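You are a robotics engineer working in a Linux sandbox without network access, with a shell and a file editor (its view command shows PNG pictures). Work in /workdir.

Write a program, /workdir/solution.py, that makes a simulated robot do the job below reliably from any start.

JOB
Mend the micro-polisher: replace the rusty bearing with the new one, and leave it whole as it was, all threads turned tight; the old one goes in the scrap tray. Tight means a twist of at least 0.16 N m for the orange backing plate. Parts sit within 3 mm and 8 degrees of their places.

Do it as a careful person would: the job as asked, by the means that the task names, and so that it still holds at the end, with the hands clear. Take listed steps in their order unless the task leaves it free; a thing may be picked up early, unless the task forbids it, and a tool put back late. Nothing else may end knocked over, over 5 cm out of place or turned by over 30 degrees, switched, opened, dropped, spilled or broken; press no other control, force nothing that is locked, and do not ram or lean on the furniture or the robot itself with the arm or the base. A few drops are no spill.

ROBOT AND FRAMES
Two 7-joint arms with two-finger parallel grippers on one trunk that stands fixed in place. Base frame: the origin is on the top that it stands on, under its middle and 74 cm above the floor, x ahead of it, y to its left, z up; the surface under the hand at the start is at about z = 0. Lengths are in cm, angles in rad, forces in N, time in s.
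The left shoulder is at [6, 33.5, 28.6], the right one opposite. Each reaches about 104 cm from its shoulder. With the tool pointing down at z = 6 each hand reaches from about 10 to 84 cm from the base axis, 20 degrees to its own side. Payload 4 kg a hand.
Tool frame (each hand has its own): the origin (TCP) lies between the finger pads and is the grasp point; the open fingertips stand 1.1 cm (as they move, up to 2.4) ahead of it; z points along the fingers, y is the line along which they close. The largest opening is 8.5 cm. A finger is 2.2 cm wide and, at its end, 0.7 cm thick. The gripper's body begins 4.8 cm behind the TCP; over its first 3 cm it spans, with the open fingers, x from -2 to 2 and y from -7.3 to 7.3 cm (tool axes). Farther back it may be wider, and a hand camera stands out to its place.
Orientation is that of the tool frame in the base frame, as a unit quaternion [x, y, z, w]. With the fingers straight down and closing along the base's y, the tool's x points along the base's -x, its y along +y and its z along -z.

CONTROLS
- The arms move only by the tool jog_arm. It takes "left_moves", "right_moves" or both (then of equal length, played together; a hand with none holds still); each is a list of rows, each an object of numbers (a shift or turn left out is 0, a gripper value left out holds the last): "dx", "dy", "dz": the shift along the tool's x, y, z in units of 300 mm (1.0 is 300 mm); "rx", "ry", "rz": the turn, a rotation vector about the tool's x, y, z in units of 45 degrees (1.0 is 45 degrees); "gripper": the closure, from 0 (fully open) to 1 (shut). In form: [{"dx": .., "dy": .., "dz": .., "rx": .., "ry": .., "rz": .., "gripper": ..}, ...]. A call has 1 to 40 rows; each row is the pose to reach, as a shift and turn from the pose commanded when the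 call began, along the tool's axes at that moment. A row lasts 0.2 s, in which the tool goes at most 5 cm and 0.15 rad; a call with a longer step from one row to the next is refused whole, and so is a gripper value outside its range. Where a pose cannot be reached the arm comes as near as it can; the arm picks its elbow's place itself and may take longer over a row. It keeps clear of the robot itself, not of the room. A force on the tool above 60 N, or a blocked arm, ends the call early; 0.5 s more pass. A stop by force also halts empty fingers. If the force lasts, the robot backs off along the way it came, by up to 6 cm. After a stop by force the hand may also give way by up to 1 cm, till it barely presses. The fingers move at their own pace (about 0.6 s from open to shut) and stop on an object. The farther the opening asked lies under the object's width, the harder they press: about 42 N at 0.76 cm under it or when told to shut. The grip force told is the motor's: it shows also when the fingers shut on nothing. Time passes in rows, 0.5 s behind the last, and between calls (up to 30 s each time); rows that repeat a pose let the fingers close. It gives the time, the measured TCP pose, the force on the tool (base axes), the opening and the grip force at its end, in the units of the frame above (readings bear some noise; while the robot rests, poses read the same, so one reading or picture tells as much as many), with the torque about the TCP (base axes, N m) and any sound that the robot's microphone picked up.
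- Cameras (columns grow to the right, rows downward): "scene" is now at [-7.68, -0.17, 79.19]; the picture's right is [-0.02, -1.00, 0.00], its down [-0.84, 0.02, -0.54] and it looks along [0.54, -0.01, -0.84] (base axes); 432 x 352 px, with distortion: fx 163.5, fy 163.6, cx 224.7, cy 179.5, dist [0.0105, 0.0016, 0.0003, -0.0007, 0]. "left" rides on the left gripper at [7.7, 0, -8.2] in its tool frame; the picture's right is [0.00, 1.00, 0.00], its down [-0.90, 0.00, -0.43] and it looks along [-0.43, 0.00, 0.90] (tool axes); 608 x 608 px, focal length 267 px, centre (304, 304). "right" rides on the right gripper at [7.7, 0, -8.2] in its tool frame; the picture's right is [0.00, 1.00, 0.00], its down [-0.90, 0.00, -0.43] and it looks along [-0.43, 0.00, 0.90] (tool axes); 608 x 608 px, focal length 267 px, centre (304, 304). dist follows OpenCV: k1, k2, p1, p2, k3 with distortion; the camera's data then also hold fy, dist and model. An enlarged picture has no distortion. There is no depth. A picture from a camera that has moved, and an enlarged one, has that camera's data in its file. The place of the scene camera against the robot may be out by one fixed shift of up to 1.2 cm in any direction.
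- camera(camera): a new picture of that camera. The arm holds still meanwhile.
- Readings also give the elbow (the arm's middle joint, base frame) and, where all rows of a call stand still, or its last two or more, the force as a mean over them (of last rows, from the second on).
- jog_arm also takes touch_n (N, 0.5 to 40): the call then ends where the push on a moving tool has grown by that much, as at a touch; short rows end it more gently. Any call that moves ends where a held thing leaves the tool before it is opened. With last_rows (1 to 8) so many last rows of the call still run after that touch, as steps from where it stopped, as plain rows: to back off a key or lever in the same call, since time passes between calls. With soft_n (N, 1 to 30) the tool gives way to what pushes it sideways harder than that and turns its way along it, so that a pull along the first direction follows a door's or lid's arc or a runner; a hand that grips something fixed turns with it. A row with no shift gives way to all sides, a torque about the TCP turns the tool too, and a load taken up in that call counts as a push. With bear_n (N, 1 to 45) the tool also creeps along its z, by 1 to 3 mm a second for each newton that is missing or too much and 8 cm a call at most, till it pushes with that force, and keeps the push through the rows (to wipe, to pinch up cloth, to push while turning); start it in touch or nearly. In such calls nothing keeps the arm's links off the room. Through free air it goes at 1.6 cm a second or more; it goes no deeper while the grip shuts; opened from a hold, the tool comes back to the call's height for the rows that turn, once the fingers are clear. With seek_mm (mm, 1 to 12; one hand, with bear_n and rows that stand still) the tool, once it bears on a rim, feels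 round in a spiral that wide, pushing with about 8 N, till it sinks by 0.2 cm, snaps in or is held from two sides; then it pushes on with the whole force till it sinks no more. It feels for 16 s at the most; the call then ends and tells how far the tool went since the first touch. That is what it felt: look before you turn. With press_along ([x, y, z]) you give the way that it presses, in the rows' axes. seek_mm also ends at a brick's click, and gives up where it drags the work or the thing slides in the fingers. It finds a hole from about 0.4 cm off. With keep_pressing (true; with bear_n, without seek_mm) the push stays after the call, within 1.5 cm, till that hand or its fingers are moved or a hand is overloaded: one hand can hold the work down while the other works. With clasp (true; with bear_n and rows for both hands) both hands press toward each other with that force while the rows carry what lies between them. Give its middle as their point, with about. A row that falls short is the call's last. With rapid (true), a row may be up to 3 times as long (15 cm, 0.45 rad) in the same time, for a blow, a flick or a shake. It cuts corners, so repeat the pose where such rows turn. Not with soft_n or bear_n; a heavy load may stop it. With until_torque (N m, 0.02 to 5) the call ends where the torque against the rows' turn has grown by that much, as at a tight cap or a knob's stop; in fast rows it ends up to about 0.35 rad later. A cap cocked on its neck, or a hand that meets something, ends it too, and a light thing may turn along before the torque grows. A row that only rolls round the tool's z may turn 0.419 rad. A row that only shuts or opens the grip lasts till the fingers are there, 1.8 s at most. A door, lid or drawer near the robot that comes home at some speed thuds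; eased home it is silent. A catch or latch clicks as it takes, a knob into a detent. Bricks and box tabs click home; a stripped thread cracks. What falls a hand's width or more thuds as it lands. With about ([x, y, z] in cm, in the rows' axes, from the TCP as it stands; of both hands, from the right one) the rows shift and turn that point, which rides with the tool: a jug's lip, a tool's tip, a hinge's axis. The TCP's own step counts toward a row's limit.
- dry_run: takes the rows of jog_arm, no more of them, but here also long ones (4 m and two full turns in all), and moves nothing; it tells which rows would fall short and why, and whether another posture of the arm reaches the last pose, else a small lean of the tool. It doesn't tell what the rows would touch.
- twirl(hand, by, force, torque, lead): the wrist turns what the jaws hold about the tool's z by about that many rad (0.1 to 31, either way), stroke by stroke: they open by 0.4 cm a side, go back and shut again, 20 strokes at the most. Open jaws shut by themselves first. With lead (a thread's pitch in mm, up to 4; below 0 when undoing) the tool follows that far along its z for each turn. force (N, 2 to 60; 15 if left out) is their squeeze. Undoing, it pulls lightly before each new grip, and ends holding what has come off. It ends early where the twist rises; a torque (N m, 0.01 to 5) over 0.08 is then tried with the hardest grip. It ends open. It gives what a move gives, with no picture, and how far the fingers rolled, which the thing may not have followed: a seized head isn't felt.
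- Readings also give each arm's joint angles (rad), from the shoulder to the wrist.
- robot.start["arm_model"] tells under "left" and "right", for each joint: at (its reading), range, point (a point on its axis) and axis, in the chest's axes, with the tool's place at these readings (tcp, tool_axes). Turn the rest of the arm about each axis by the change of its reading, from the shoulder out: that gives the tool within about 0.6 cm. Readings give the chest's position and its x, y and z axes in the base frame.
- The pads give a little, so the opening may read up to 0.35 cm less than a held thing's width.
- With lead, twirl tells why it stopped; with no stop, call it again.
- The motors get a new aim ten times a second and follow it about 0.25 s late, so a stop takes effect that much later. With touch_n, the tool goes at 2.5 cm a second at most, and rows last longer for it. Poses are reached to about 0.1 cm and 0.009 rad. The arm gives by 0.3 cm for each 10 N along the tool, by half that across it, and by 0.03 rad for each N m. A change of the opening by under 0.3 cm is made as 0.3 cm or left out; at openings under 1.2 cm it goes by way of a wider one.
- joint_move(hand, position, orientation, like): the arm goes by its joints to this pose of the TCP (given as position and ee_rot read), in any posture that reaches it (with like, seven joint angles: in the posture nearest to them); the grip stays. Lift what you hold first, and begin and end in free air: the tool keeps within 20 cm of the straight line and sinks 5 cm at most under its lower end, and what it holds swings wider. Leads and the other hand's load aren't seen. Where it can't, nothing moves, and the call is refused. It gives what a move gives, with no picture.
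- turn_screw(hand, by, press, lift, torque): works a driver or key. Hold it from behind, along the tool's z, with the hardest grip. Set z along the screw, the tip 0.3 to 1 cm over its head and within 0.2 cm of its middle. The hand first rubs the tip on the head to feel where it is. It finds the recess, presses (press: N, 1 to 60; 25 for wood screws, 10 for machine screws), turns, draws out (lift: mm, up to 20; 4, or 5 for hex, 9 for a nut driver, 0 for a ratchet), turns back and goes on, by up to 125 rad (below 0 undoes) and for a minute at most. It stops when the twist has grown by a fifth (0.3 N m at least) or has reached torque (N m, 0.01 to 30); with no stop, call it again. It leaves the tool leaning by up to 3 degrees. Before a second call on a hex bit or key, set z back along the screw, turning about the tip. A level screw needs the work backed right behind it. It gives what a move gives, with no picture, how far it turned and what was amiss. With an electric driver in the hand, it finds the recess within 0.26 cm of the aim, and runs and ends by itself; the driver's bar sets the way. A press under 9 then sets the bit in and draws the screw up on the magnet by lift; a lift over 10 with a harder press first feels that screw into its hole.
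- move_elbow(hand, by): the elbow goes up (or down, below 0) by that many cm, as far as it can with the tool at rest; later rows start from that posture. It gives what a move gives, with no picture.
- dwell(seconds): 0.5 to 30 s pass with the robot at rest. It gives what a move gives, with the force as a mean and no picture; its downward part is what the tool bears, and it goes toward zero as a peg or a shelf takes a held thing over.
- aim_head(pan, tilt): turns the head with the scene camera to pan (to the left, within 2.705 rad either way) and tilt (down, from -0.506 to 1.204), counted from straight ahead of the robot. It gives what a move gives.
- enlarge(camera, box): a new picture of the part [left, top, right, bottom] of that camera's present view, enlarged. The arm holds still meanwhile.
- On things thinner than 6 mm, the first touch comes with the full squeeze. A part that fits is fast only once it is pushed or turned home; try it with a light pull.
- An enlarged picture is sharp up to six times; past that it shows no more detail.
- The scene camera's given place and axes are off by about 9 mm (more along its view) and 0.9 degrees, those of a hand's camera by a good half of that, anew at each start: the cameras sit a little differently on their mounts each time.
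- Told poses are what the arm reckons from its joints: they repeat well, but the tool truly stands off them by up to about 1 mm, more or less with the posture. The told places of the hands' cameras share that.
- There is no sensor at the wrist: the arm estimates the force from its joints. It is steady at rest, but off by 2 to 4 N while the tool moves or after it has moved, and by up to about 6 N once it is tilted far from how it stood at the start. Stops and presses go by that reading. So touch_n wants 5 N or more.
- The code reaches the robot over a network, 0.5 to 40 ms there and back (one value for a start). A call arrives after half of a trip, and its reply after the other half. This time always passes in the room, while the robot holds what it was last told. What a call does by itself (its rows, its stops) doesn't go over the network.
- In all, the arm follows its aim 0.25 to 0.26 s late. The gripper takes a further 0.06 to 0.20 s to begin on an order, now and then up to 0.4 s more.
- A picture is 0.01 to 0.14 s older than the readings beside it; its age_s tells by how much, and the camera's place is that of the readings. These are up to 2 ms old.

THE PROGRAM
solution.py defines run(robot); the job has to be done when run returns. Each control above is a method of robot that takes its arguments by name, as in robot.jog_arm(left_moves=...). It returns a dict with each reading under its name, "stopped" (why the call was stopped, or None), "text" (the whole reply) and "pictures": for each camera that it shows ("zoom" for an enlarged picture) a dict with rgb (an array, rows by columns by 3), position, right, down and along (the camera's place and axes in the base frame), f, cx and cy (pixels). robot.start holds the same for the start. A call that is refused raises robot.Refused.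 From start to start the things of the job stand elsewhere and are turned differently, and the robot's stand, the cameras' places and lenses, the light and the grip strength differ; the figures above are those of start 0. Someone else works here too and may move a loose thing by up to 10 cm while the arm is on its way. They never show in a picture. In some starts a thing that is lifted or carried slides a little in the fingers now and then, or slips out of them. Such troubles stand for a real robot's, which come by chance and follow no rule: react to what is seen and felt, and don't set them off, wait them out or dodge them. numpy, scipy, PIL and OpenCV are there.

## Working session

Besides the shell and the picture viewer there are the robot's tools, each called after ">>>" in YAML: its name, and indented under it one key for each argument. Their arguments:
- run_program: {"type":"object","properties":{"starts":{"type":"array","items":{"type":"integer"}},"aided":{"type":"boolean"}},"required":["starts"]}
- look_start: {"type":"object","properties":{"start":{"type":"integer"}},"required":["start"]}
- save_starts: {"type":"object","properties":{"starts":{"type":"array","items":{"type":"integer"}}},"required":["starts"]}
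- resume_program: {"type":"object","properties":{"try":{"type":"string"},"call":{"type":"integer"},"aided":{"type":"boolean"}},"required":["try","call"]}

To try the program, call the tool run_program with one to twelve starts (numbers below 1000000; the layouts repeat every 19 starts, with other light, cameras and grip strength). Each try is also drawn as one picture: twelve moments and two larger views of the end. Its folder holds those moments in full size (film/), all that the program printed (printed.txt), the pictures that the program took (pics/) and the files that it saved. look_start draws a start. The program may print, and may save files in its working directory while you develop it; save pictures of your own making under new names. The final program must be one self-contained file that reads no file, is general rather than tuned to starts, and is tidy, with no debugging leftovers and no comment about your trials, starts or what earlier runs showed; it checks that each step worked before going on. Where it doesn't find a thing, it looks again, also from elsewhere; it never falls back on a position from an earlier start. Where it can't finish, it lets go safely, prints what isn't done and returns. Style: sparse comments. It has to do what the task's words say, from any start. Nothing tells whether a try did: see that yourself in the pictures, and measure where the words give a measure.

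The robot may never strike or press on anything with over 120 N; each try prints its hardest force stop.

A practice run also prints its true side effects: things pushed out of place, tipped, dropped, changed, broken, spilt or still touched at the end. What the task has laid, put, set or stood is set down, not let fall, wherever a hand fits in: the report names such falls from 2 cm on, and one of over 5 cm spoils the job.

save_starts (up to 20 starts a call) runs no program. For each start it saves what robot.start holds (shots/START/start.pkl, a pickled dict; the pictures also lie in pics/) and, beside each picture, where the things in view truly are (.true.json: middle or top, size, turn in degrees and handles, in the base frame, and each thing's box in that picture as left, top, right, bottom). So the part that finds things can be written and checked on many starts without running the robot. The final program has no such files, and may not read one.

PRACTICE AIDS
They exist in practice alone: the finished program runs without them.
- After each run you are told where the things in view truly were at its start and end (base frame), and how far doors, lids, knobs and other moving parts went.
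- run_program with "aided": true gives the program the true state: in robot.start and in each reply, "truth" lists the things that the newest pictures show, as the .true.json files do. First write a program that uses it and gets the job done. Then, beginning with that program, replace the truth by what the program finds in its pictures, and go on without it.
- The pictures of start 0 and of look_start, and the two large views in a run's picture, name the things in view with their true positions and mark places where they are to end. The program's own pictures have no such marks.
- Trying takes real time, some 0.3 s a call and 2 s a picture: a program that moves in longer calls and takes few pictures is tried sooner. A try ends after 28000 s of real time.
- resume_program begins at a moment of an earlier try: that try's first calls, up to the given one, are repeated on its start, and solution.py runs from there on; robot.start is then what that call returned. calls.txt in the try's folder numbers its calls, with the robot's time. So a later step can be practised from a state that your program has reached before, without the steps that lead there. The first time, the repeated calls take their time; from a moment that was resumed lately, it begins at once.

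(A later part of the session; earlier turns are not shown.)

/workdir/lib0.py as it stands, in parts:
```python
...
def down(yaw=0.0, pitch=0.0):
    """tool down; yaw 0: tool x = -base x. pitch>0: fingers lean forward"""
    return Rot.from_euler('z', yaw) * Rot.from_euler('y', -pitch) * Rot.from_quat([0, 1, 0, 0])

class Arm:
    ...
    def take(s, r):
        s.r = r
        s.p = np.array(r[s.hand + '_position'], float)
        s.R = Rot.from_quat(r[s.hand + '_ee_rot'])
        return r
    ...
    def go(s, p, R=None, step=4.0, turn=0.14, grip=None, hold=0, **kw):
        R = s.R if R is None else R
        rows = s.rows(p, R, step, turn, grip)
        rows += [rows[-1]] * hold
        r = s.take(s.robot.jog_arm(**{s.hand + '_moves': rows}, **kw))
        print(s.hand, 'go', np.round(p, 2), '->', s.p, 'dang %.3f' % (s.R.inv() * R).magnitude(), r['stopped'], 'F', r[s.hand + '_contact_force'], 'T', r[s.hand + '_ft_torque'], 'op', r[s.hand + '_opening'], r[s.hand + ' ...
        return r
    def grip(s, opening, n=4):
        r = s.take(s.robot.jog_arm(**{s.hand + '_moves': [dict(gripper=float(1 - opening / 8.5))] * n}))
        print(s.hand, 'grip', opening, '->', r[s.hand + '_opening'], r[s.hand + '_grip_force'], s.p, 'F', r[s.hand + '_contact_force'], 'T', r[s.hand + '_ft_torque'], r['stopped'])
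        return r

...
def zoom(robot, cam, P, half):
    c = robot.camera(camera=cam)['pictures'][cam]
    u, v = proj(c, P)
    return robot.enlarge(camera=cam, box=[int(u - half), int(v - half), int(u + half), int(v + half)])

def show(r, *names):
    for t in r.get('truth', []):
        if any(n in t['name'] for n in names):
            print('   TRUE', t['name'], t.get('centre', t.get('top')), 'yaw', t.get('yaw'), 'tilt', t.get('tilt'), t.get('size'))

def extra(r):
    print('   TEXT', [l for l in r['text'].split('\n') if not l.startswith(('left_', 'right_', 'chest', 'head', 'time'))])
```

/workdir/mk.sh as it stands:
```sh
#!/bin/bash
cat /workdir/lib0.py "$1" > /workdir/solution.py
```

```bash
cd /workdir; head -75 runs/003_start1/printed.txt | sed 's/right //; s/None//' | cut -c1-150 | grep -v TEXT | awk 'NR<6 || /grip/ || 1' | cut -c1-140; ls runs/003_start1/pics; cat > tmp/v.py <<'E'
import cv2,glob,numpy as np,sys
# v.py run pattern [cols] [size] [first] [last]
f=sorted(glob.glob(f'runs/{sys.argv[1]}*/pics/*{sys.argv[2]}*.png'))
cols=int(sys.argv[3]) if len(sys.argv)>3 else 3
sz=int(sys.argv[4]) if len(sys.argv)>4 else 500
if len(sys.argv)>5: f=f[int(sys.argv[5]):int(sys.argv[6]) if len(sys.argv)>6 else None]
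im=[]
for x in f:
    a=cv2.resize(cv2.imread(x),(sz,sz),interpolation=cv2.INTER_AREA); cv2.putText(a,x.split('/')[-1][:-4],(4,16),0,.5,(0,255,0),1); im.append(a)
while len(im)%cols: im.append(im[0]*0)
cv2.imwrite('tmp/v.png',np.vstack([np.hstack(im[i:i+cols]) for i in range(0,len(im),cols)]))
E
python3 tmp/v.py 003 zoom 3 450
```

```text
go [ 45 -22  25] -> [ 44.59 -21.53  26.07] dang 0.163  F [-1.3, -2.0, -1.1] T [0.32, -0.26, 0.11] op 8.51 0.1 t 3.0
[-0.379, 1.262, -2.124, 1.677, 1.162, 2.049, 3.061]
go [ 45 -22   4] -> [ 44.62 -21.8   13.74] dang 0.076  F [0.7, 0.1, -1.6] T [-0.05, 0.03, -0.02] op 8.51 0.1 t 4.3
grip 8.5 -> 8.51 0.1 [ 44.6  -21.77  13.76] F [0.6, -0.2, -1.4] T [0.0, 0.0, -0.02] 
go [ 45. -22.   3.] -> [ 44.58 -21.94   9.03] dang 0.012  F [0.6, -1.2, -0.4] T [0.1, -0.02, 0.0] op 8.51 0.0 t 6.9
go [ 45.  -22.    2.6] -> [ 44.62 -22.02   7.47] dang 0.000  F [0.5, 0.0, -0.8] T [0.11, -0.06, 0.11] op 8.51 0.1 t 7.6
go [ 45.   -22.     2.45] -> [ 44.65 -22.1    6.49] dang 0.008  F [-0.3, -0.2, -1.1] T [-0.03, -0.06, -0.03] op 8.51 0.1 t 8.3
go [ 45.  -22.    2.3] -> [ 44.61 -22.25   5.58] dang 0.013  F [0.1, -0.6, -1.0] T [0.04, -0.08, -0.03] op 8.51 0.1 t 9.1
go [ 45.   -22.     2.15] -> [ 44.59 -22.28   5.04] dang 0.000  F [0.5, -1.5, 0.8] T [0.2, -0.04, 0.0] op 8.51 0.0 t 9.8
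go [ 45. -22.   2.] -> [ 44.6  -22.37   4.53] dang 0.012  F [0.5, -0.6, -0.3] T [0.13, -0.1, -0.03] op 8.51 0.1 t 10.5
go [ 45.   -22.     1.85] -> [ 44.69 -22.27   3.51] dang 0.010  F [0.5, -0.3, 0.4] T [0.07, -0.04, -0.09] op 8.51 0.1 t 11.2
go [ 45.  -22.    1.7] -> [ 44.69 -22.27   3.02] dang 0.002  F [0.5, -0.3, -1.6] T [-0.01, -0.02, -0.15] op 8.51 0.0 t 11.9
go [ 45.   -22.     1.55] -> [ 44.67 -22.18   2.51] dang 0.008  F [0.9, -1.1, -1.1] T [0.07, 0.0, -0.11] op 8.51 0.1 t 12.6
go [ 45.  -22.    1.4] -> [ 44.82 -22.19   2.08] dang 0.000  F [-0.8, 0.1, -1.8] T [0.0, -0.24, -0.06] op 8.51 0.2 t 13.3
go [ 45.   -22.     1.25] -> [ 44.96 -21.88   1.24] dang 0.013  F [1.0, -1.4, -1.0] T [0.16, 0.13, -0.17] op 8.51 0.0 t 15.2
go [ 45.  -22.    1.1] -> [ 44.91 -22.32   1.15] dang 0.006  F [0.8, 0.2, 2.6] T [0.05, 0.01, -0.08] op 8.51 0.3 t 17.1
go [ 45.   -22.     0.95] -> [ 45.05 -22.18   1.11] dang 0.007  F [0.0, -3.3, 3.8] T [-0.1, 0.19, -0.04] op 8.57 0.2 t 18.2
go [ 45.  -22.    0.8] -> [ 45.02 -22.14   1.1 ] dang 0.002  F [-0.8, -6.9, 10.2] T [-0.05, 0.04, 0.0] op 8.57 0.4 t 19.4
go [ 45.   -22.     0.65] -> [ 45.04 -22.14   1.09] dang 0.002  F [-2.1, -10.8, 21.5] T [0.13, 0.21, 0.11] op 8.57 1.4 t 20.5
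go [ 45. -22.   4.] -> [ 44.89 -21.51   2.99] dang 0.003  F [0.8, -0.7, -1.1] T [-0.07, 0.1, -0.16] op 8.51 0.1 t 21.2
grip 5.2 -> 5.24 0.0 [ 44.9  -21.52   2.99] F [0.7, -0.7, -1.1] T [-0.06, 0.1, -0.13] 
go [ 45. -22.   3.] -> [ 44.98 -22.04   3.02] dang 0.002  F [0.2, -1.7, -2.0] T [0.08, -0.1, -0.05] op 5.24 0.0 t 23.8
go [ 45.  -22.    2.6] -> [ 44.96 -22.02   2.55] dang 0.002  F [0.7, -0.4, -0.6] T [-0.13, 0.02, -0.11] op 5.24 0.1 t 24.9
go [ 45.   -22.     2.45] -> [ 45.07 -21.9    2.45] dang 0.000  F [-0.4, -1.8, -1.1] T [0.08, -0.09, -0.16] op 5.24 0.2 t 26.0
go [ 45.  -22.    2.3] -> [ 44.98 -22.     2.35] dang 0.000  F [1.2, -1.5, -0.8] T [0.16, 0.25, -0.03] op 5.24 0.0 t 27.1
go [ 45.   -22.     2.15] -> [ 45.03 -22.05   2.08] dang 0.000  F [0.3, -0.1, -0.8] T [-0.11, 0.12, -0.05] op 5.24 0.0 t 28.2
go [ 45. -22.   2.] -> [ 45.03 -22.03   2.06] dang 0.003  F [-0.6, -0.7, 0.5] T [0.11, 0.04, -0.07] op 5.24 0.1 t 29.4
go [ 45.   -22.     1.85] -> [ 45.03 -22.03   2.06] dang 0.002  F [-0.6, -3.1, 3.8] T [0.11, 0.1, -0.11] op 5.24 0.6 t 30.5
go [ 45.  -22.    1.7] -> [ 45.1  -22.02   2.11] dang 0.005  F [2.0, -3.0, 15.1] T [0.17, 0.34, -0.09] op 4.93 3.3 t 32.2
go [ 45. -22.   4.] -> [ 44.85 -21.9    3.34] dang 0.008  F [-0.2, -1.7, -1.5] T [0.03, 0.01, 0.0] op 5.21 0.1 t 33.5
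grip 4.2 -> 4.2 0.0 [ 44.85 -21.9    3.34] F [-0.1, -1.7, -1.4] T [0.04, 0.04, 0.0] 
go [ 45. -22.   3.] -> [ 44.99 -21.98   3.04] dang 0.000  F [-0.4, -1.5, -0.8] T [0.13, -0.1, -0.03] op 4.2 0.0 t 36.1
go [ 45.  -22.    2.6] -> [ 45.   -21.97   2.58] dang 0.000  F [0.4, -1.6, 0.2] T [0.26, 0.05, -0.04] op 4.2 0.0 t 37.2
go [ 45.   -22.     2.45] -> [ 45.   -22.08   2.47] dang 0.000  F [-0.2, -1.5, -0.9] T [0.28, 0.0, -0.11] op 4.2 0.2 t 38.4
go [ 45.  -22.    2.3] -> [ 45.   -21.96   2.26] dang 0.000  F [0.6, -0.8, -0.4] T [0.07, 0.07, -0.15] op 4.2 0.1 t 39.5
go [ 45.   -22.     2.15] -> [ 45.01 -21.97   2.23] dang 0.003  F [0.4, -0.8, 1.3] T [0.08, -0.07, -0.15] op 4.2 0.3 t 40.6
go [ 45. -22.   2.] -> [ 45.01 -21.99   2.22] dang 0.006  F [0.7, 1.8, 5.9] T [0.11, -0.16, -0.09] op 4.23 0.9 t 41.7
go [ 45.   -22.     1.85] -> [ 45.16 -22.05   2.19] dang 0.002  F [1.6, -1.7, 12.4] T [0.32, 0.08, -0.02] op 4.23 2.0 t 43.3
go [ 45. -22.   4.] -> [ 44.81 -22.04   3.33] dang 0.008  F [0.7, -0.6, -2.1] T [0.11, -0.01, 0.09] op 4.17 0.1 t 44.0
grip 3.0 -> 2.97 0.0 [ 44.82 -22.04   3.34] F [0.6, -0.6, -2.2] T [0.11, -0.01, 0.08] 
go [ 45. -22.   3.] -> [ 45.   -21.94   3.05] dang 0.000  F [0.3, -1.1, -1.1] T [0.31, -0.1, -0.01] op 2.97 0.0 t 46.7
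go [ 45.  -22.    2.6] -> [ 45.   -22.03   2.54] dang 0.001  F [0.6, -0.1, -0.1] T [0.07, 0.02, -0.18] op 2.97 0.0 t 47.8
go [ 45.   -22.     2.45] -> [ 45.   -22.04   2.43] dang 0.002  F [0.2, -0.1, 0.5] T [0.06, -0.05, -0.14] op 2.97 0.2 t 48.9
go [ 45.  -22.    2.3] -> [ 44.99 -21.94   2.4 ] dang 0.003  F [0.0, -1.4, 0.6] T [0.18, -0.11, -0.19] op 2.97 0.3 t 50.0
go [ 45.   -22.     2.15] -> [ 45.04 -21.97   2.34] dang 0.006  F [-0.9, 0.7, 5.3] T [0.17, -0.16, -0.15] op 2.97 0.0 t 51.1
go [ 45. -22.   2.] -> [ 45.05 -21.98   2.33] dang 0.003  F [-1.2, 0.6, 12.1] T [0.24, -0.08, -0.1] op 3.0 1.6 t 52.2
go [ 45. -22.   4.] -> [ 44.94 -22.07   3.35] dang 0.008  F [1.8, -1.0, -0.5] T [0.15, 0.36, -0.08] op 2.97 0.0 t 52.9
grip 2.2 -> 2.16 0.1 [ 44.94 -22.08   3.42] F [1.3, -2.5, -1.3] T [0.37, 0.33, -0.1] 
go [ 45. -22.   3.] -> [ 45.03 -21.96   3.02] dang 0.000  F [0.2, -1.5, -0.9] T [0.34, 0.06, -0.16] op 2.16 0.1 t 55.6
go [ 45.  -22.    2.6] -> [ 45.   -22.     2.59] dang 0.000  F [0.2, 0.3, -0.1] T [0.03, 0.11, -0.07] op 2.16 0.2 t 56.7
go [ 45.   -22.     2.45] -> [ 44.99 -21.98   2.5 ] dang 0.000  F [0.6, -0.6, -1.4] T [0.13, 0.1, -0.05] op 2.16 0.0 t 57.8
go [ 45.  -22.    2.3] -> [ 45.03 -22.02   2.44] dang 0.003  F [-0.1, -0.4, 1.5] T [0.04, 0.05, -0.05] op 2.16 0.1 t 58.9
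go [ 45.   -22.     2.15] -> [ 45.04 -22.03   2.43] dang 0.004  F [-1.0, -1.1, 6.2] T [0.2, -0.17, -0.07] op 2.16 0.1 t 60.0
go [ 45. -22.   2.] -> [ 45.06 -22.04   2.42] dang 0.004  F [-2.4, -1.9, 14.7] T [0.26, -0.05, -0.05] op 2.21 1.7 t 61.1
go [ 45. -22.   4.] -> [ 44.85 -21.89   3.09] dang 0.008  F [0.1, -1.4, -1.3] T [0.2, 0.04, -0.16] op 2.16 0.2 t 61.8
grip 0 -> 0.0 27.3 [ 44.83 -21.88   3.16] F [-0.5, -2.2, -0.7] T [0.33, -0.08, -0.19] 
go [ 45. -22.   3.] -> [ 45.04 -22.01   2.94] dang 0.002  F [-0.2, -1.3, -0.5] T [0.19, -0.06, -0.21] op 0.0 27.2 t 64.5
go [ 45.  -22.    2.6] -> [ 45.   -22.01   2.64] dang 0.002  F [0.6, -1.4, -0.3] T [0.17, 0.1, -0.13] op 0.0 27.7 t 65.6
go [ 45.   -22.     2.45] -> [ 45.01 -22.     2.42] dang 0.000  F [0.7, -1.3, -0.6] T [0.12, 0.13, -0.13] op 0.0 26.8 t 66.7
go [ 45.  -22.    2.3] -> [ 45.04 -22.     2.39] dang 0.003  F [1.6, -1.8, 1.8] T [0.2, 0.12, -0.13] op 0.0 27.6 t 67.8
go [ 45.   -22.     2.15] -> [ 45.03 -22.     2.38] dang 0.004  F [2.1, -1.8, 6.3] T [0.22, 0.12, -0.14] op 0.0 27.4 t 68.9
go [ 45. -22.   2.] -> [ 45.03 -22.01   2.38] dang 0.003  F [-0.7, -2.7, 15.1] T [0.31, 0.16, -0.14] op 0.0 26.9 t 70.0
go [ 45. -22.   4.] -> [ 44.89 -22.05   3.26] dang 0.006  F [-0.2, -0.1, 0.2] T [-0.04, -0.02, -0.11] op 0.0 27.5 t 70.7
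grip 8.5 -> 8.51 0.1 [ 44.9  -22.06   3.25] F [0.0, 0.0, 0.1] T [-0.03, 0.03, -0.11] 
go [ 45 -22  22] -> [ 44.9  -21.96  21.98] dang 0.002  F [1.0, 0.2, -2.9] T [0.11, 0.1, -0.03] op 8.51 0.1 t 75.1
go [49.8 -7.2 22. ] -> [ 47.78 -12.76  22.07] dang 0.012  F [1.0, -1.5, -1.2] T [0.31, 0.15, -0.02] op 8.51 0.1 t 77.0
go [49.8 -7.2 15.8] -> [49.7  -7.2  15.79] dang 0.002  F [1.4, -1.2, -1.3] T [0.2, 0.26, -0.09] op 8.51 0.0 t 78.3
grip 6 -> 6.05 0.1 [49.8  -7.16 15.78] F [0.8, -1.8, -1.6] T [0.22, 0.2, -0.1] 
grip 5.6 -> 5.63 0.0 [49.8  -7.16 15.78] F [0.9, -1.7, -1.6] T [0.21, 0.23, -0.1] 
grip 5.3 -> 5.35 0.7 [49.83 -7.17 15.79] F [1.0, -1.1, -0.2] T [0.13, 0.07, -0.13] 
grip 5.0 -> 4.96 1.2 [49.83 -7.16 15.82] F [0.4, -0.5, 0.4] T [0.05, 0.11, -0.15] 
grip 4.7 -> 4.73 2.2 [49.84 -7.16 15.8 ] F [0.2, -0.4, 1.3] T [0.06, 0.1, -0.13] 
grip 4.4 -> 4.4 2.1 [49.84 -7.16 15.83] F [0.0, -0.6, 2.5] T [0.06, 0.11, -0.14] 
go [49.8 -7.2 15.9] -> [49.82 -7.16 15.83] dang 0.002  F [2.7, 0.5, -0.2] T [0.06, 0.07, -0.1] op 4.45 3.5 t 89.1
000_left.json
000_left.png
000_right.json
000_right.png
000_scene.json
000_scene.png
079_right.json
079_right.png
080_zoom.json
080_zoom.png
090_right.json
090_right.png
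091_zoom.json
091_zoom.png
103_right.json
103_right.png
104_zoom.json
104_zoom.png
```

View /workdir/tmp/v.png

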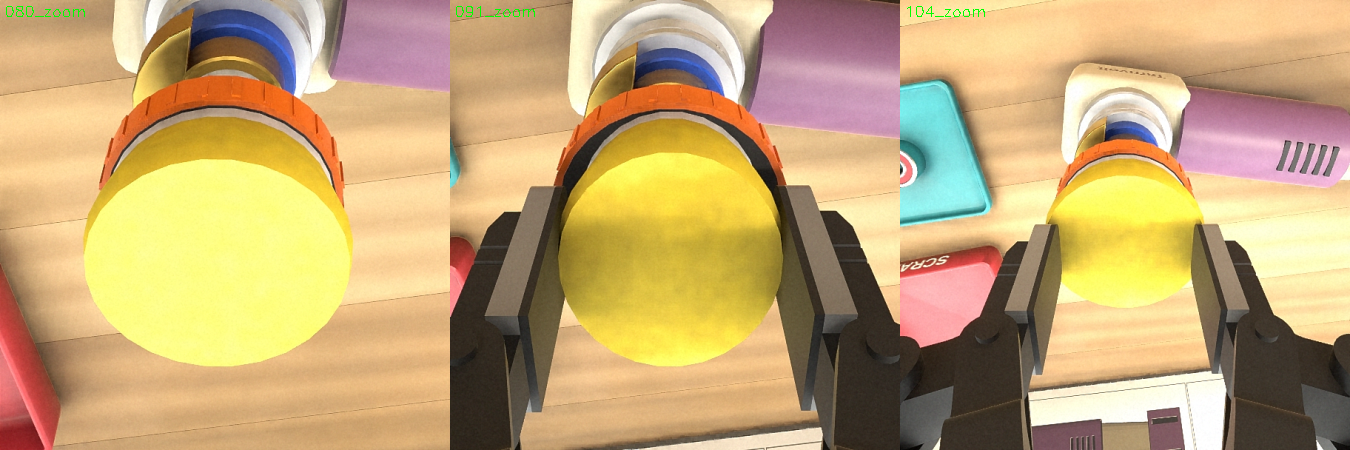

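```bash
cd /workdir; cat >> lib0.py <<'E'

from scipy.optimize import least_squares
class Chain:
    def __init__(s, start, hand):
        m = start['arm_model'][hand]
        o = np.array(start['chest position']); A = np.array(start['chest axes'])
        s.q0 = np.array(m['at']); s.lim = np.array(m['range'])
        s.pt = np.array(m['point']) @ A + o; s.ax = np.array(m['axis']) @ A
        s.ax /= np.linalg.norm(s.ax, axis=1)[:, None]
        s.tcp = np.array(m['tcp']) @ A + o; s.R0 = (np.array(m['tool_axes']) @ A).T
        s.side = 1 if hand == 'left' else -1
    def fk(s, q):
        Rs = Rot.from_rotvec(s.ax * (q - s.q0)[:, None]).as_matrix()
        R, t, pts = np.eye(3), np.zeros(3), []
        for i in range(7):
            pts.append(R @ s.pt[i] + t)
            t = t + R @ (s.pt[i] - Rs[i] @ s.pt[i]); R = R @ Rs[i]
        return R @ s.tcp + t, R @ s.R0, np.array(pts)
    def ik(s, p, R, seeds=None, margin=0.15):
        Rm = R.as_matrix(); out = []
        def res(q):
            a, B, pts = s.fk(q)
            return np.r_[a - p, 30 * Rot.from_matrix(B @ Rm.T).as_rotvec(), 0.01 * (pts[3] - [6, s.side * 45, 90]), 0.03 * q[[0, 2, 4]]]
        az = np.arctan2(p[1] - s.pt[0][1], p[0] - s.pt[0][0])
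        for q7 in (-2, 0, 2):
            f = least_squares(res, [-s.side * az, 0.5, 0, 1.4, 0, 1.2, q7], bounds=(s.lim[:, 0] + margin, s.lim[:, 1] - margin), max_nfev=60)
            out.append((f.cost, np.linalg.norm(f.fun[:6]), f.x))
        return min(out, key=lambda x: x[0])[1:]

def jmove(a, ch, p, R):
    e, q = ch.ik(np.array(p, float), R)
    r = a.take(a.robot.joint_move(hand=a.hand, position=[float(x) for x in p], orientation=[float(x) for x in R.as_quat()], like=[float(x) for x in q]))
    print(a.hand, 'jmove', np.round(p, 2), 'err %.2f' % e, q.round(2), '->', a.p, r[a.hand + '_joint angles'], r[a.hand + '_elbow'], r['time']); extra(r)
    return r

def rel(a, d, n=1, hold=0, yaw=0.0, **kw):
    return a.go(a.p + d, Rot.from_euler('z', yaw) * a.R, step=max(np.linalg.norm(d) / n, 1e-3) * 1.0001, hold=hold, **kw)

def fine(a, p, R=None, n=3):
    R = a.R if R is None else R
    for i in range(n):
        r = a.go(p, R)
        if np.linalg.norm(a.p - p) < 0.05: break
    return r
E
cat > tmp/e3.py <<'E'

def run(robot):
    T = {t['name']: t for t in robot.start['truth']}
    R = Arm(robot, 'right'); L = Arm(robot, 'left')
    cR, cL = Chain(robot.start, 'right'), Chain(robot.start, 'left')
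    P = np.array(T['yellow foam pad']['centre']); yaw = np.radians(T['micro-polisher']['yaw'])
    u = np.array([np.cos(yaw), np.sin(yaw), 0]); S = P * [1, 1, 0]
    jmove(R, cR, S + [5, -10, 32], down(yaw + np.pi))
    Rh = down(yaw, 0.3)
    G = S - 10 * u + [0, 0, 4.0]
    jmove(L, cL, G + Rh.apply([0, 0, -20]), Rh)
    L.go(G + Rh.apply([0, 0, -5]), Rh); extra(L.r)
    fine(L, G, Rh); extra(L.r)
    L.grip(5.6); L.grip(0)
    robot.camera(camera='left')
    R.take(L.r)
    R.go(S + [0, 0, 24], down(yaw + np.pi)); extra(R.r)
    r = zoom(robot, 'right', P, 100); show(r, 'pol', 'pad', 'plate')
    R.grip(6.5)
    fine(R, S + [0, 0, 15.6]); extra(R.r)
    for o in (5, 4, 3.5, 3, 2.5):
        R.grip(o)
    r = zoom(robot, 'right', P, 100)
    for i in range(10):
        r = rel(R, [0, 0, 0.25], hold=2); print('   L', r['left_position'], r['left_contact_force'])
    r = zoom(robot, 'right', P, 150)
    show(r, 'pol', 'pad', 'plate')
E
./mk.sh tmp/e3.py
```

```text
(no output)
```

>>> run_program:
  starts: [1]
  aided: true

```text
start 1: the program ran to its end; ended at 44 s after 34 calls; force stops 0; side effects: spot polisher is still touched; spot pad is still touched; picture: runs/004_start1/film.png
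truly, at the start (base frame, cm): micro-polisher middle [40.4, -4.5, 5.8], turned -16.0 degrees; new bearing middle [65.5, -6.2, 1.1], turned 0.0 degrees; bearing cover middle [49.8, -7.2, 6.8], turned -16.0 degrees; blue dust seal middle [49.8, -7.2, 8.0], turned -16.0 degrees; brass counterweight middle [50.3, -7.3, 9.0], turned -16.0 degrees; white spacer middle [49.8, -7.2, 10.0], turned -16.0 degrees; orange backing plate middle [49.8, -7.2, 11.9], turned -16.0 degrees; yellow foam pad middle [49.8, -7.2, 14.2], turned -16.0 degrees; scrap tray top [66.9, 7.6, 0.4], turned 3.0 degrees; polisher leaflet middle [48.3, 28.1, 13.3], turned 0.0 degrees; teal parts tray middle [65.5, -6.2, 0.6], turned 0.0 degrees
truly, at the end (base frame, cm): micro-polisher middle [40.4, -4.5, 5.8], turned -16.0 degrees; new bearing middle [65.5, -6.2, 1.1], turned 0.0 degrees; bearing cover middle [49.8, -7.2, 6.8], turned -16.0 degrees; blue dust seal middle [49.8, -7.2, 8.0], turned -16.0 degrees; brass counterweight middle [50.3, -7.3, 9.0], turned -16.0 degrees; orange backing plate middle [49.8, -7.2, 11.9], turned -16.0 degrees; yellow foam pad middle [49.8, -7.2, 16.7], turned -16.0 degrees; scrap tray top [66.9, 7.6, 0.4], turned 3.0 degrees; teal parts tray middle [65.5, -6.2, 0.6], turned 0.0 degrees; scrap tray middle [66.9, 7.6, 1.2], turned 3.0 degrees; polisher leaflet middle [48.3, 28.1, 13.3], turned 0.0 degrees
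 4.93 1.1 [49.81 -7.21 15.65] F [-0.6, 0.3, 0.8] T [0.12, -0.14, -0.01] None
right grip 4 -> 4.09 4.0 [49.83 -7.21 15.76] F [-0.6, -1.5, 3.0] T [0.3, -0.04, -0.03] None
right grip 3.5 -> 3.64 5.1 [49.78 -7.22 15.53] F [0.9, -0.8, -3.7] T [0.32, 0.01, -0.03] None
right grip 3 -> 3.33 9.1 [49.78 -7.21 15.57] F [-0.4, -1.1, -1.6] T [0.25, -0.11, -0.04] None
right grip 2.5 -> 2.91 16.2 [49.76 -7.19 15.6 ] F [-0.4, -1.2, -1.2] T [0.24, -0.11, -0.03] None
right go [49.76 -7.19 15.85] -> [49.74 -7.2  15.6 ] dang 0.000 None F [-0.4, -1.2, -6.4] T [0.23, -0.14, -0.03] op 2.91 16.1 t 34.3
   L [40.18, -4.43, 4.07] [-0.3, 0.9, -0.1]
right go [49.74 -7.2  15.85] -> [49.79 -7.2  16.15] dang 0.000 None F [0.6, -1.7, -0.4] T [0.4, 0.02, 0.0] op 2.91 16.1 t 35.4
   L [40.15, -4.46, 4.04] [-2.8, 2.4, 1.6]
right go [49.79 -7.2  16.4 ] -> [49.79 -7.21 16.3 ] dang 0.000 None F [-0.2, -2.3, -0.5] T [0.52, -0.14, -0.03] op 2.91 15.7 t 36.5
   L [40.16, -4.44, 4.04] [-2.4, 2.6, 0.9]
right go [49.79 -7.21 16.55] -> [49.77 -7.22 16.52] dang 0.000 None F [0.7, -2.0, -2.1] T [0.45, 0.05, -0.02] op 2.91 16.4 t 37.6
   L [40.16, -4.44, 4.04] [-1.9, 1.6, 0.0]
right go [49.77 -7.22 16.77] -> [49.77 -7.21 16.84] dang 0.000 None F [0.9, -0.3, -2.5] T [0.18, 0.06, -0.07] op 2.91 15.7 t 38.7
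   L [40.17, -4.44, 4.04] [-3.1, 1.2, 0.6]
right go [49.77 -7.21 17.09] -> [49.78 -7.23 17.08] dang 0.000 None F [-0.8, -1.3, -1.6] T [0.23, -0.18, -0.09] op 2.91 16.1 t 39.9
   L [40.17, -4.46, 4.04] [-3.0, 3.7, 1.6]
right go [49.78 -7.23 17.33] -> [49.76 -7.23 17.3 ] dang 0.000 None F [0.8, -0.6, -0.4] T [0.14, 0.08, -0.11] op 2.91 15.6 t 41.0
   L [40.17, -4.47, 4.04] [-2.9, 3.3, 0.6]
right go [49.76 -7.23 17.55] -> [49.73 -7.24 17.57] dang 0.000 None F [0.0, -0.7, -0.4] T [0.25, -0.09, -0.12] op 2.91 15.7 t 42.1
   L [40.17, -4.48, 4.04] [-3.0, 3.3, 0.8]
right go [49.73 -7.24 17.82] -> [49.79 -7.22 17.81] dang 0.000 None F [0.9, -0.9, -1.7] T [0.19, 0.03, -0.08] op 2.91 16.0 t 43.2
   L [40.17, -4.49, 4.04] [-1.0, 1.2, 0.1]
right go [49.79 -7.22 18.06] -> [49.78 -7.21 18.06] dang 0.000 None F [0.3, -1.0, -1.8] T [0.23, -0.07, -0.1] op 2.91 15.6 t 44.3
   L [40.17, -4.49, 4.03] [-0.8, 1.8, 0.0]
   TRUE micro-polisher [40.4, -4.5, 5.8] yaw -16.0 tilt 0 [26.8, 5.8, 11.6]
   TRUE orange backing plate [49.8, -7.2, 11.9] yaw -16.0 tilt 0 [5.2, 5.1, 2.6]
   TRUE yellow foam pad [49.8, -7.2, 16.7] yaw -16.0 tilt 0 [5.4, 5.3, 2.0]
   TRUE polisher leaflet [48.3, 28.1, 13.3] yaw 0.0 tilt 0 [42.0, 19.3, 26.5]
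```

```bash
cd /workdir; head -16 runs/004_start1/printed.txt | cut -c1-220; cat > tmp/e4.py <<'E'

def run(robot):
    R = Arm(robot, 'right'); L = Arm(robot, 'left')
    S = np.array([49.8, -7.2, 0]); yaw = np.radians(-16)
    D = down(yaw + np.pi)
    R.go(S + [0, 0, 21], D)
    R.go([52, -20, 21], D)
    R.go([52, -20, 3.5], D)
    R.go([52, -20, 2.0], D, touch_n=5); extra(R.r)
    R.grip(6.5)
    R.go([52, -20, 8], D)
    r = zoom(robot, 'right', [52, -20, 1], 80); show(r, 'pad')
    R.go([52, -20, 21], D)
    R.go(S + [0, 0, 21], D)
    r = zoom(robot, 'right', S + [0, 0, 12], 80)
    fine(R, S + [0, 0, 14.0], D)
    for i in range(3):
        r = R.take(robot.twirl(hand='right', by=-6.28, force=25, lead=-1.25))
        print(R.p, R.R.as_euler('xyz'), r['right_opening'], r['right_grip_force'], r['right_contact_force'], r['time']); extra(r)
        r = zoom(robot, 'right', S + [0, 0, 12], 100); show(r, 'pol', 'plate', 'brass')
        if r.get('right_grip_force', 0) > 5: break
E
./mk.sh tmp/e4.py
```

```text
right jmove [ 54.8 -17.2  32. ] err 0.01 [ 0.14  0.52 -0.31  1.15  0.15  1.49 -0.7 ] -> [ 54.79 -17.23  31.98] [0.147, 0.517, -0.295, 1.15, 0.14, 1.497, -0.693] [26.49, -30.6, 65.29] 10.1
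   TEXT []
left jmove [34.51 -2.81 23.11] err 0.00 [ 0.83  0.3  -0.26  1.82  0.39  0.85  2.12] -> [34.45 -2.85 23.07] [0.798, 0.302, -0.304, 1.826, 0.408, 0.852, 2.096] [15.01, 24.5, 68.81] 12.8
   TEXT []
left go [38.77 -4.04  8.78] -> [38.81 -3.95  8.75] dang 0.006 None F [1.2, 0.3, -0.8] T [-0.13, 0.39, -0.12] op 8.51 0.1 t 14.2
   TEXT ["left joints allow a turn about the tool's z of: [1.571, -6.283]"]
left go [40.19 -4.44  4.  ] -> [40.22 -4.44  4.08] dang 0.007 None F [0.0, 0.1, -0.5] T [-0.16, 0.25, -0.11] op 8.51 0.1 t 15.1
left go [40.19 -4.44  4.  ] -> [40.14 -4.4   3.93] dang 0.008 None F [-0.3, 0.7, 0.0] T [-0.2, 0.26, -0.14] op 8.51 0.1 t 15.8
left go [40.19 -4.44  4.  ] -> [40.19 -4.53  4.06] dang 0.006 None F [-0.5, 0.6, -0.4] T [-0.13, 0.17, -0.19] op 8.51 0.1 t 16.5
   TEXT ["left joints allow a turn about the tool's z of: [1.571, -6.283]"]
left grip 5.6 -> 5.63 0.1 [40.19 -4.53  4.06] F [-0.5, 0.7, -0.5] T [-0.14, 0.17, -0.2] None
left grip 0 -> 5.21 33.7 [40.21 -4.4   4.09] F [-0.7, 2.8, 1.1] T [0.31, 0.1, -0.18] None
right go [49.8 -7.2 24. ] -> [49.8  -7.15 23.94] dang 0.006 None F [1.2, -1.8, -2.3] T [0.09, 0.03, -0.04] op 8.51 0.0 t 21.0
   TEXT ["right joints allow a turn about the tool's z of: [2.793, -4.712]"]
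   TRUE micro-polisher [40.4, -4.5, 5.8] yaw -16.0 tilt 0 [26.8, 5.8, 11.6]
   TRUE orange backing plate [49.8, -7.2, 11.9] yaw -16.0 tilt 0 [5.2, 5.1, 2.6]
```

>>> resume_program:
  try: "004_start1"
  call: 34
  aided: true

```text
start 1: the program ran to its end; ended at 169 s after 24 calls; force stops 0; side effects: spot polisher is still touched; picture: runs/005_start1/film.png
truly, at the start (base frame, cm): micro-polisher middle [40.4, -4.5, 5.8], turned -16.0 degrees; new bearing middle [65.5, -6.2, 1.1], turned 0.0 degrees; bearing cover middle [49.8, -7.2, 6.8], turned -16.0 degrees; blue dust seal middle [49.8, -7.2, 8.0], turned -16.0 degrees; brass counterweight middle [50.3, -7.3, 9.0], turned -16.0 degrees; white spacer middle [49.8, -7.2, 10.0], turned -16.0 degrees; orange backing plate middle [49.8, -7.2, 11.9], turned -16.0 degrees; yellow foam pad middle [49.8, -7.2, 14.2], turned -16.0 degrees; scrap tray top [66.9, 7.6, 0.4], turned 3.0 degrees; polisher leaflet middle [48.3, 28.1, 13.3], turned 0.0 degrees; teal parts tray middle [65.5, -6.2, 0.6], turned 0.0 degrees
truly, at the end (base frame, cm): micro-polisher middle [40.4, -4.4, 5.8], turned -16.0 degrees; new bearing middle [65.5, -6.2, 1.1], turned 0.0 degrees; bearing cover middle [49.8, -7.1, 6.8], turned -16.0 degrees; blue dust seal middle [49.8, -7.1, 8.0], turned -16.0 degrees; brass counterweight middle [50.3, -7.2, 9.0], turned -16.0 degrees; white spacer middle [49.8, -7.1, 10.0], turned -16.0 degrees; orange backing plate middle [49.8, -7.1, 12.2], turned -18.0 degrees; yellow foam pad middle [52.1, -20.0, 1.0], turned -16.0 degrees; scrap tray top [66.9, 7.6, 0.4], turned 3.0 degrees; teal parts tray middle [65.5, -6.2, 0.6], turned 0.0 degrees; scrap tray middle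 [66.9, 7.6, 1.2], turned 3.0 degrees; polisher leaflet middle [48.3, 28.1, 13.3], turned 0.0 degrees
's z of: [3.316, -4.538]", "stopped in row 1 (right hand): the force on the tool changed by as much as was asked; the commanded pose now lies on the row's line, as far along as the tool got"]
right grip 6.5 -> 6.47 0.1 [ 52.04 -20.     2.41] F [0.6, -1.3, 0.3] T [0.17, 0.0, -0.01] None
right go [ 52 -20   8] -> [ 52.01 -20.05   8.04] dang 0.006 None F [1.1, -1.0, -1.9] T [0.05, 0.14, -0.09] op 6.47 0.0 t 52.0
   TRUE yellow foam pad [52.1, -20.0, 1.0] yaw -16.0 tilt 0 [5.4, 5.3, 2.0]
right go [ 52 -20  21] -> [ 51.91 -20.    20.94] dang 0.003 None F [1.2, -0.9, -0.6] T [0.1, 0.23, 0.0] op 6.47 0.0 t 53.5
right go [49.8 -7.2 21. ] -> [49.83 -7.18 20.99] dang 0.004 None F [0.1, -0.9, -1.1] T [0.09, -0.15, -0.11] op 6.47 0.0 t 54.8
right go [49.8 -7.2 14. ] -> [49.76 -7.16 14.03] dang 0.004 None F [1.1, 0.4, -0.7] T [0.07, 0.2, -0.09] op 6.47 0.0 t 55.7
right go [49.8 -7.2 14. ] -> [49.84 -7.17 13.97] dang 0.004 None F [0.8, -0.7, 0.6] T [0.17, 0.19, -0.08] op 6.47 0.1 t 56.4
right go [49.8 -7.2 14. ] -> [49.86 -7.28 14.11] dang 0.004 None F [1.9, -0.8, -0.6] T [0.17, 0.26, -0.05] op 6.47 0.0 t 57.1
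[49.8  -7.16 14.26] [ 3.13566235e+00 -8.99433478e-04  2.84055295e+00] 7.45 0.1 [-0.4, -0.3, -2.4] 93.2
   TEXT ['fingers rolled: -6.283', 'strokes: 4']
   TRUE micro-polisher [40.4, -4.4, 5.8] yaw -16.0 tilt 0 [26.8, 5.8, 11.6]
   TRUE brass counterweight [50.3, -7.3, 9.0] yaw -16.0 tilt 0 [3.8, 4.2, 1.1]
   TRUE orange backing plate [49.8, -7.1, 12.0] yaw -16.0 tilt 0 [5.2, 5.1, 2.6]
   TRUE polisher leaflet [48.3, 28.1, 13.3] yaw 0.0 tilt 0 [42.0, 19.3, 26.5]
[49.71 -7.03 14.43] [-3.13733138e+00 -1.35576451e-03  2.83036137e+00] 7.45 0.0 [0.4, -0.7, -0.1] 130.9
   TEXT ['fingers rolled: -6.283', 'strokes: 3']
   TRUE micro-polisher [40.3, -4.4, 5.8] yaw -16.0 tilt 0 [26.8, 5.8, 11.6]
   TRUE brass counterweight [50.3, -7.2, 9.0] yaw -16.0 tilt 0 [3.8, 4.2, 1.1]
   TRUE orange backing plate [49.8, -7.0, 12.1] yaw -17.0 tilt 0 [5.2, 5.1, 2.6]
   TRUE polisher leaflet [48.3, 28.1, 13.3] yaw 0.0 tilt 0 [42.0, 19.3, 26.5]
[49.73 -7.03 14.62] [-3.12681406 -0.00371301  2.82409663] 7.45 0.1 [0.5, -1.0, -2.5] 169.0
   TEXT ['fingers rolled: -6.283', 'strokes: 3']
   TRUE micro-polisher [40.4, -4.4, 5.8] yaw -16.0 tilt 0 [26.8, 5.8, 11.6]
   TRUE brass counterweight [50.3, -7.2, 9.0] yaw -16.0 tilt 0 [3.8, 4.2, 1.1]
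   TRUE orange backing plate [49.8, -7.1, 12.2] yaw -18.0 tilt 0 [5.2, 5.1, 2.6]
   TRUE polisher leaflet [48.3, 28.1, 13.3] yaw 0.0 tilt 0 [42.0, 19.3, 26.5]
```

```bash
cd /workdir; cat runs/005_start1/calls.txt | tail -12; python3 tmp/v.py 005 zoom 3 450
```

```text
47 55.7 s jog_arm
48 56.4 s jog_arm
49 57.1 s jog_arm
50 93.2 s twirl
51 93.2 s camera
52 93.2 s enlarge
53 130.9 s twirl
54 130.9 s camera
55 131.0 s enlarge
56 169.0 s twirl
57 169.0 s camera
58 169.0 s enlarge
```

View /workdir/tmp/v.png

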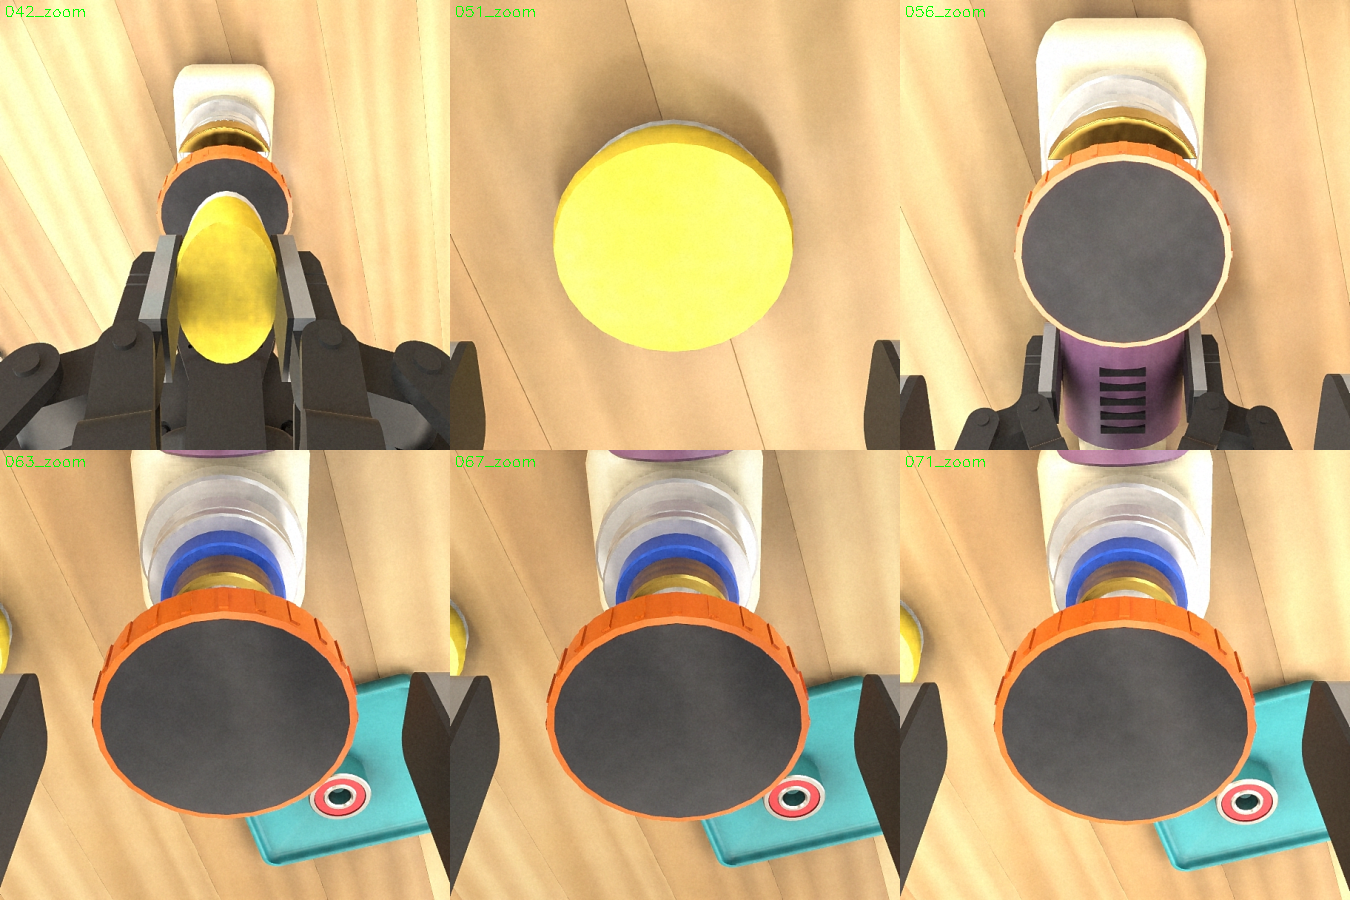

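```bash
cd /workdir; cat > tmp/e5.py <<'E'

def run(robot):
    R = Arm(robot, 'right'); L = Arm(robot, 'left')
    S = np.array([49.8, -7.1, 0]); yaw = np.radians(-16)
    D = down(yaw + np.pi)
    for i in range(9):
        r = R.take(robot.twirl(hand='right', by=-6.28, force=25, lead=-1.0))
        print(R.p, R.R.as_euler('xyz'), r['right_opening'], r['right_grip_force'], r['right_contact_force'], r['time']); extra(r)
        r = robot.camera(camera='left'); show(r, 'plate')
        r = robot.camera(camera='right'); show(r, 'plate')
        if r.get('right_grip_force', 0) > 5 or R.r['right_grip_force'] > 5: break
    rel(R, [0, 0, 4], 4)
    r = zoom(robot, 'right', S + [0, 0, 12], 130); show(r, 'pol', 'plate', 'brass')
E
./mk.sh tmp/e5.py
```

```text
(no output)
```

>>> resume_program:
  try: "005_start1"
  call: 58
  aided: true

```text
start 1: the program ran to its end; ended at 230 s after 9 calls; force stops 0; side effects: spot polisher is still touched; spot plate is still touched; picture: runs/006_start1/film.png
truly, at the start (base frame, cm): micro-polisher middle [40.4, -4.5, 5.8], turned -16.0 degrees; new bearing middle [65.5, -6.2, 1.1], turned 0.0 degrees; bearing cover middle [49.8, -7.2, 6.8], turned -16.0 degrees; blue dust seal middle [49.8, -7.2, 8.0], turned -16.0 degrees; brass counterweight middle [50.3, -7.3, 9.0], turned -16.0 degrees; white spacer middle [49.8, -7.2, 10.0], turned -16.0 degrees; orange backing plate middle [49.8, -7.2, 11.9], turned -16.0 degrees; yellow foam pad middle [49.8, -7.2, 14.2], turned -16.0 degrees; scrap tray top [66.9, 7.6, 0.4], turned 3.0 degrees; polisher leaflet middle [48.3, 28.1, 13.3], turned 0.0 degrees; teal parts tray middle [65.5, -6.2, 0.6], turned 0.0 degrees
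truly, at the end (base frame, cm): micro-polisher middle [40.3, -4.3, 5.8], turned -16.0 degrees; new bearing middle [65.5, -6.2, 1.1], turned 0.0 degrees; bearing cover middle [49.8, -7.0, 6.8], turned -16.0 degrees; blue dust seal middle [49.8, -7.0, 8.0], turned -16.0 degrees; brass counterweight middle [50.2, -7.1, 9.0], turned -16.0 degrees; white spacer middle [49.8, -7.0, 10.0], turned -16.0 degrees; orange backing plate middle [49.8, -7.0, 17.0], turned -129.0 degrees; yellow foam pad middle [52.1, -20.0, 1.0], turned -16.0 degrees; scrap tray top [66.9, 7.6, 0.4], turned 3.0 degrees; teal parts tray middle [65.5, -6.2, 0.6], turned 0.0 degrees; scrap tray middle [66.9, 7.6, 1.2], turned 3.0 degrees; polisher leaflet middle [48.3, 28.1, 13.3], turned 0.0 degrees
[49.81 -7.01 14.8 ] [-3.13302205  0.00951183  2.81626702] 7.45 0.1 [1.2, -1.0, -0.7] 207.4
   TEXT ['fingers rolled: -6.283', 'strokes: 3']
   TRUE orange backing plate [49.8, -7.0, 12.4] yaw -19.0 tilt 0 [5.2, 5.1, 2.6]
   TRUE orange backing plate [49.8, -7.0, 12.4] yaw -19.0 tilt 0 [5.2, 5.1, 2.6]
[49.66 -7.01 15.43] [-3.12723669e+00 -2.45961845e-03 -2.24563244e+00] 5.07 33.6 [0.2, -0.6, -0.9] 228.2
   TEXT ['fingers rolled: -4.363', 'strokes: 2', 'stopped: it has come off its thread and is still held']
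   TRUE orange backing plate [49.7, -7.0, 12.9] yaw -129.0 tilt 2 [5.2, 5.1, 2.6]
   TRUE orange backing plate [49.7, -7.0, 12.9] yaw -129.0 tilt 2 [5.2, 5.1, 2.6]
right go [49.66 -7.01 19.43] -> [49.68 -7.05 19.5 ] dang 0.000 None F [0.1, -1.4, -1.1] T [0.1, -0.1, -0.06] op 5.07 33.3 t 229.6
   TRUE micro-polisher [40.3, -4.3, 5.8] yaw -16.0 tilt 0 [26.8, 5.8, 11.6]
   TRUE brass counterweight [50.2, -7.1, 9.0] yaw -16.0 tilt 0 [3.8, 4.2, 1.1]
   TRUE orange backing plate [49.8, -7.0, 17.0] yaw -129.0 tilt 2 [5.2, 5.1, 2.6]
   TRUE polisher leaflet [48.3, 28.1, 13.3] yaw 0.0 tilt 0 [42.0, 19.3, 26.5]
```

```bash
cd /workdir; tail -3 runs/006_start1/calls.txt; cat > tmp/e6.py <<'E'

def tip(o): return 1.06 + np.sqrt(5.71 ** 2 - (3.758 - (8.5 - o) / 2) ** 2) - 4.304
def run(robot):
    R = Arm(robot, 'right'); L = Arm(robot, 'left')
    S = np.array([49.8, -7.0, 0]); yaw = np.radians(-16)
    D = down(yaw + np.pi)
    R.go(S + [0, 0, 20], D)
    R.go([44, -22, 20], D)
    R.go([44, -22, 4.6], D)
    R.go([44, -22, 2.0], D, touch_n=5)
    R.grip(6.5); R.go([44, -22, 9], D)
    r = zoom(robot, 'right', [44, -22, 1], 80); show(r, 'plate')
    R.go([44, -22, 20], D)
    for name, w, z0, z1, spot in (('spacer', 2.2, 9.5, 10.5, [58, -17]), ('brass', 4.2, 8.4, 9.5, [58, -24]), ('seal', 3.4, 7.5, 8.4, [52, -27]), ('cover', 4.2, 6.1, 7.5, [44, -29]), ('rusty', 3.0, 5.5, 6.9, [58, 3])):
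        print('-----', name)
        R.go(S + [0, 0, 18], D)
        r = zoom(robot, 'right', S + [0, 0, 9], 70); show(r, name)
        for t in r['truth']:
            if name in t['name']: z0, z1 = t['foot_top_z']; print(t)
        R.grip(w + 1.5)
        z = z0 + tip(w) + (0.2 if name != 'rusty' else 0.65)
        fine(R, S + [0, 0, z], D)
        R.grip(0, 6)
        r = zoom(robot, 'right', S + [0, 0, z0], 90)
        for i in range(5): r = rel(R, [0, 0, 0.2], hold=2)
        R.go(S + [0, 0, 16], D, step=0.5)
        r = zoom(robot, 'right', S + [0, 0, 13], 110); show(r, name, 'micro')
        R.go(spot + [16], D)
        R.go(spot + [4], D)
        R.go(spot + [1.5], D, touch_n=5)
        R.grip(w + 1.5); R.go(spot + [8], D)
        r = zoom(robot, 'right', spot + [1], 60); show(r, name)
        R.go(spot + [18], D)
    R.go(S + [0, 0, 18], D)
    r = zoom(robot, 'right', S + [0, 0, 9], 70); show(r, '')
E
./mk.sh tmp/e6.py
```

```text
65 229.6 s jog_arm
66 229.6 s camera
67 229.6 s enlarge
```

>>> resume_program:
  try: "006_start1"
  call: 67
  aided: true

```text
start 1: the program crashed; ended at 236 s after 8 calls; force stops 0; side effects: spot polisher is still touched; picture: runs/007_start1/film.png
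truly, at the start (base frame, cm): micro-polisher middle [40.4, -4.5, 5.8], turned -16.0 degrees; new bearing middle [65.5, -6.2, 1.1], turned 0.0 degrees; bearing cover middle [49.8, -7.2, 6.8], turned -16.0 degrees; blue dust seal middle [49.8, -7.2, 8.0], turned -16.0 degrees; brass counterweight middle [50.3, -7.3, 9.0], turned -16.0 degrees; white spacer middle [49.8, -7.2, 10.0], turned -16.0 degrees; orange backing plate middle [49.8, -7.2, 11.9], turned -16.0 degrees; yellow foam pad middle [49.8, -7.2, 14.2], turned -16.0 degrees; scrap tray top [66.9, 7.6, 0.4], turned 3.0 degrees; polisher leaflet middle [48.3, 28.1, 13.3], turned 0.0 degrees; teal parts tray middle [65.5, -6.2, 0.6], turned 0.0 degrees
truly, at the end (base frame, cm): micro-polisher middle [40.3, -4.3, 5.8], turned -16.0 degrees; new bearing middle [65.5, -6.2, 1.1], turned 0.0 degrees; bearing cover middle [49.7, -7.0, 6.8], turned -16.0 degrees; blue dust seal middle [49.7, -7.0, 8.0], turned -16.0 degrees; brass counterweight middle [50.2, -7.1, 9.0], turned -16.0 degrees; white spacer middle [49.8, -7.0, 10.0], turned -16.0 degrees; orange backing plate middle [30.6, -17.7, 1.3], turned -23.0 degrees; yellow foam pad middle [52.1, -20.0, 1.0], turned -16.0 degrees; scrap tray top [66.9, 7.6, 0.4], turned 3.0 degrees; teal parts tray middle [65.5, -6.2, 0.6], turned 0.0 degrees; scrap tray middle [66.9, 7.6, 1.2], turned 3.0 degrees; polisher leaflet middle [48.3, 28.1, 13.3], turned 0.0 degrees
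right go [49.8 -7.  20. ] -> [49.59 -7.02 19.5 ] dang 1.449 None F [0.7, -0.4, 0.2] T [0.17, 0.11, 0.0] op 5.07 33.5 t 231.5
right go [ 44 -22  20] -> [49.42 -7.03 19.53] dang 1.440 None F [0.8, -1.8, -1.2] T [0.34, 0.11, 0.0] op 5.07 33.5 t 232.2
right go [ 44.  -22.    4.6] -> [49.32 -7.18 19.43] dang 1.433 None F [-0.2, 0.1, -1.3] T [0.06, 0.0, -0.05] op 5.07 33.5 t 233.0
right go [ 44. -22.   2.] -> [49.25 -7.29 19.35] dang 1.432 None F [-0.3, -0.9, -1.1] T [0.09, -0.04, -0.1] op 5.07 33.7 t 233.7
right grip 6.5 -> 6.55 0.0 [49.24 -7.29 19.35] F [-0.4, -1.1, -0.8] T [0.11, -0.06, -0.09] None
right go [ 44 -22   9] -> [49.16 -7.3  19.24] dang 1.423 None F [1.4, -0.5, -0.6] T [0.11, 0.23, -0.11] op 6.55 0.0 t 236.2
Traceback (most recent call last):
  File "solution.py", line 112, in run
    r = zoom(robot, 'right', [44, -22, 1], 80); show(r, 'plate')
  File "solution.py", line 48, in zoom
    return robot.enlarge(camera=cam, box=[int(u - half), int(v - half), int(u + half), int(v + half)])
           ~~~~~~~~~~~~~^^^^^^^^^^^^^^^^^^^^^^^^^^^^^^^^^^^^^^^^^^^^^^^^^^^^^^^^^^^^^^^^^^^^^^^^^^^^^^
Refused: -10 is not a number from 0 to 608
```

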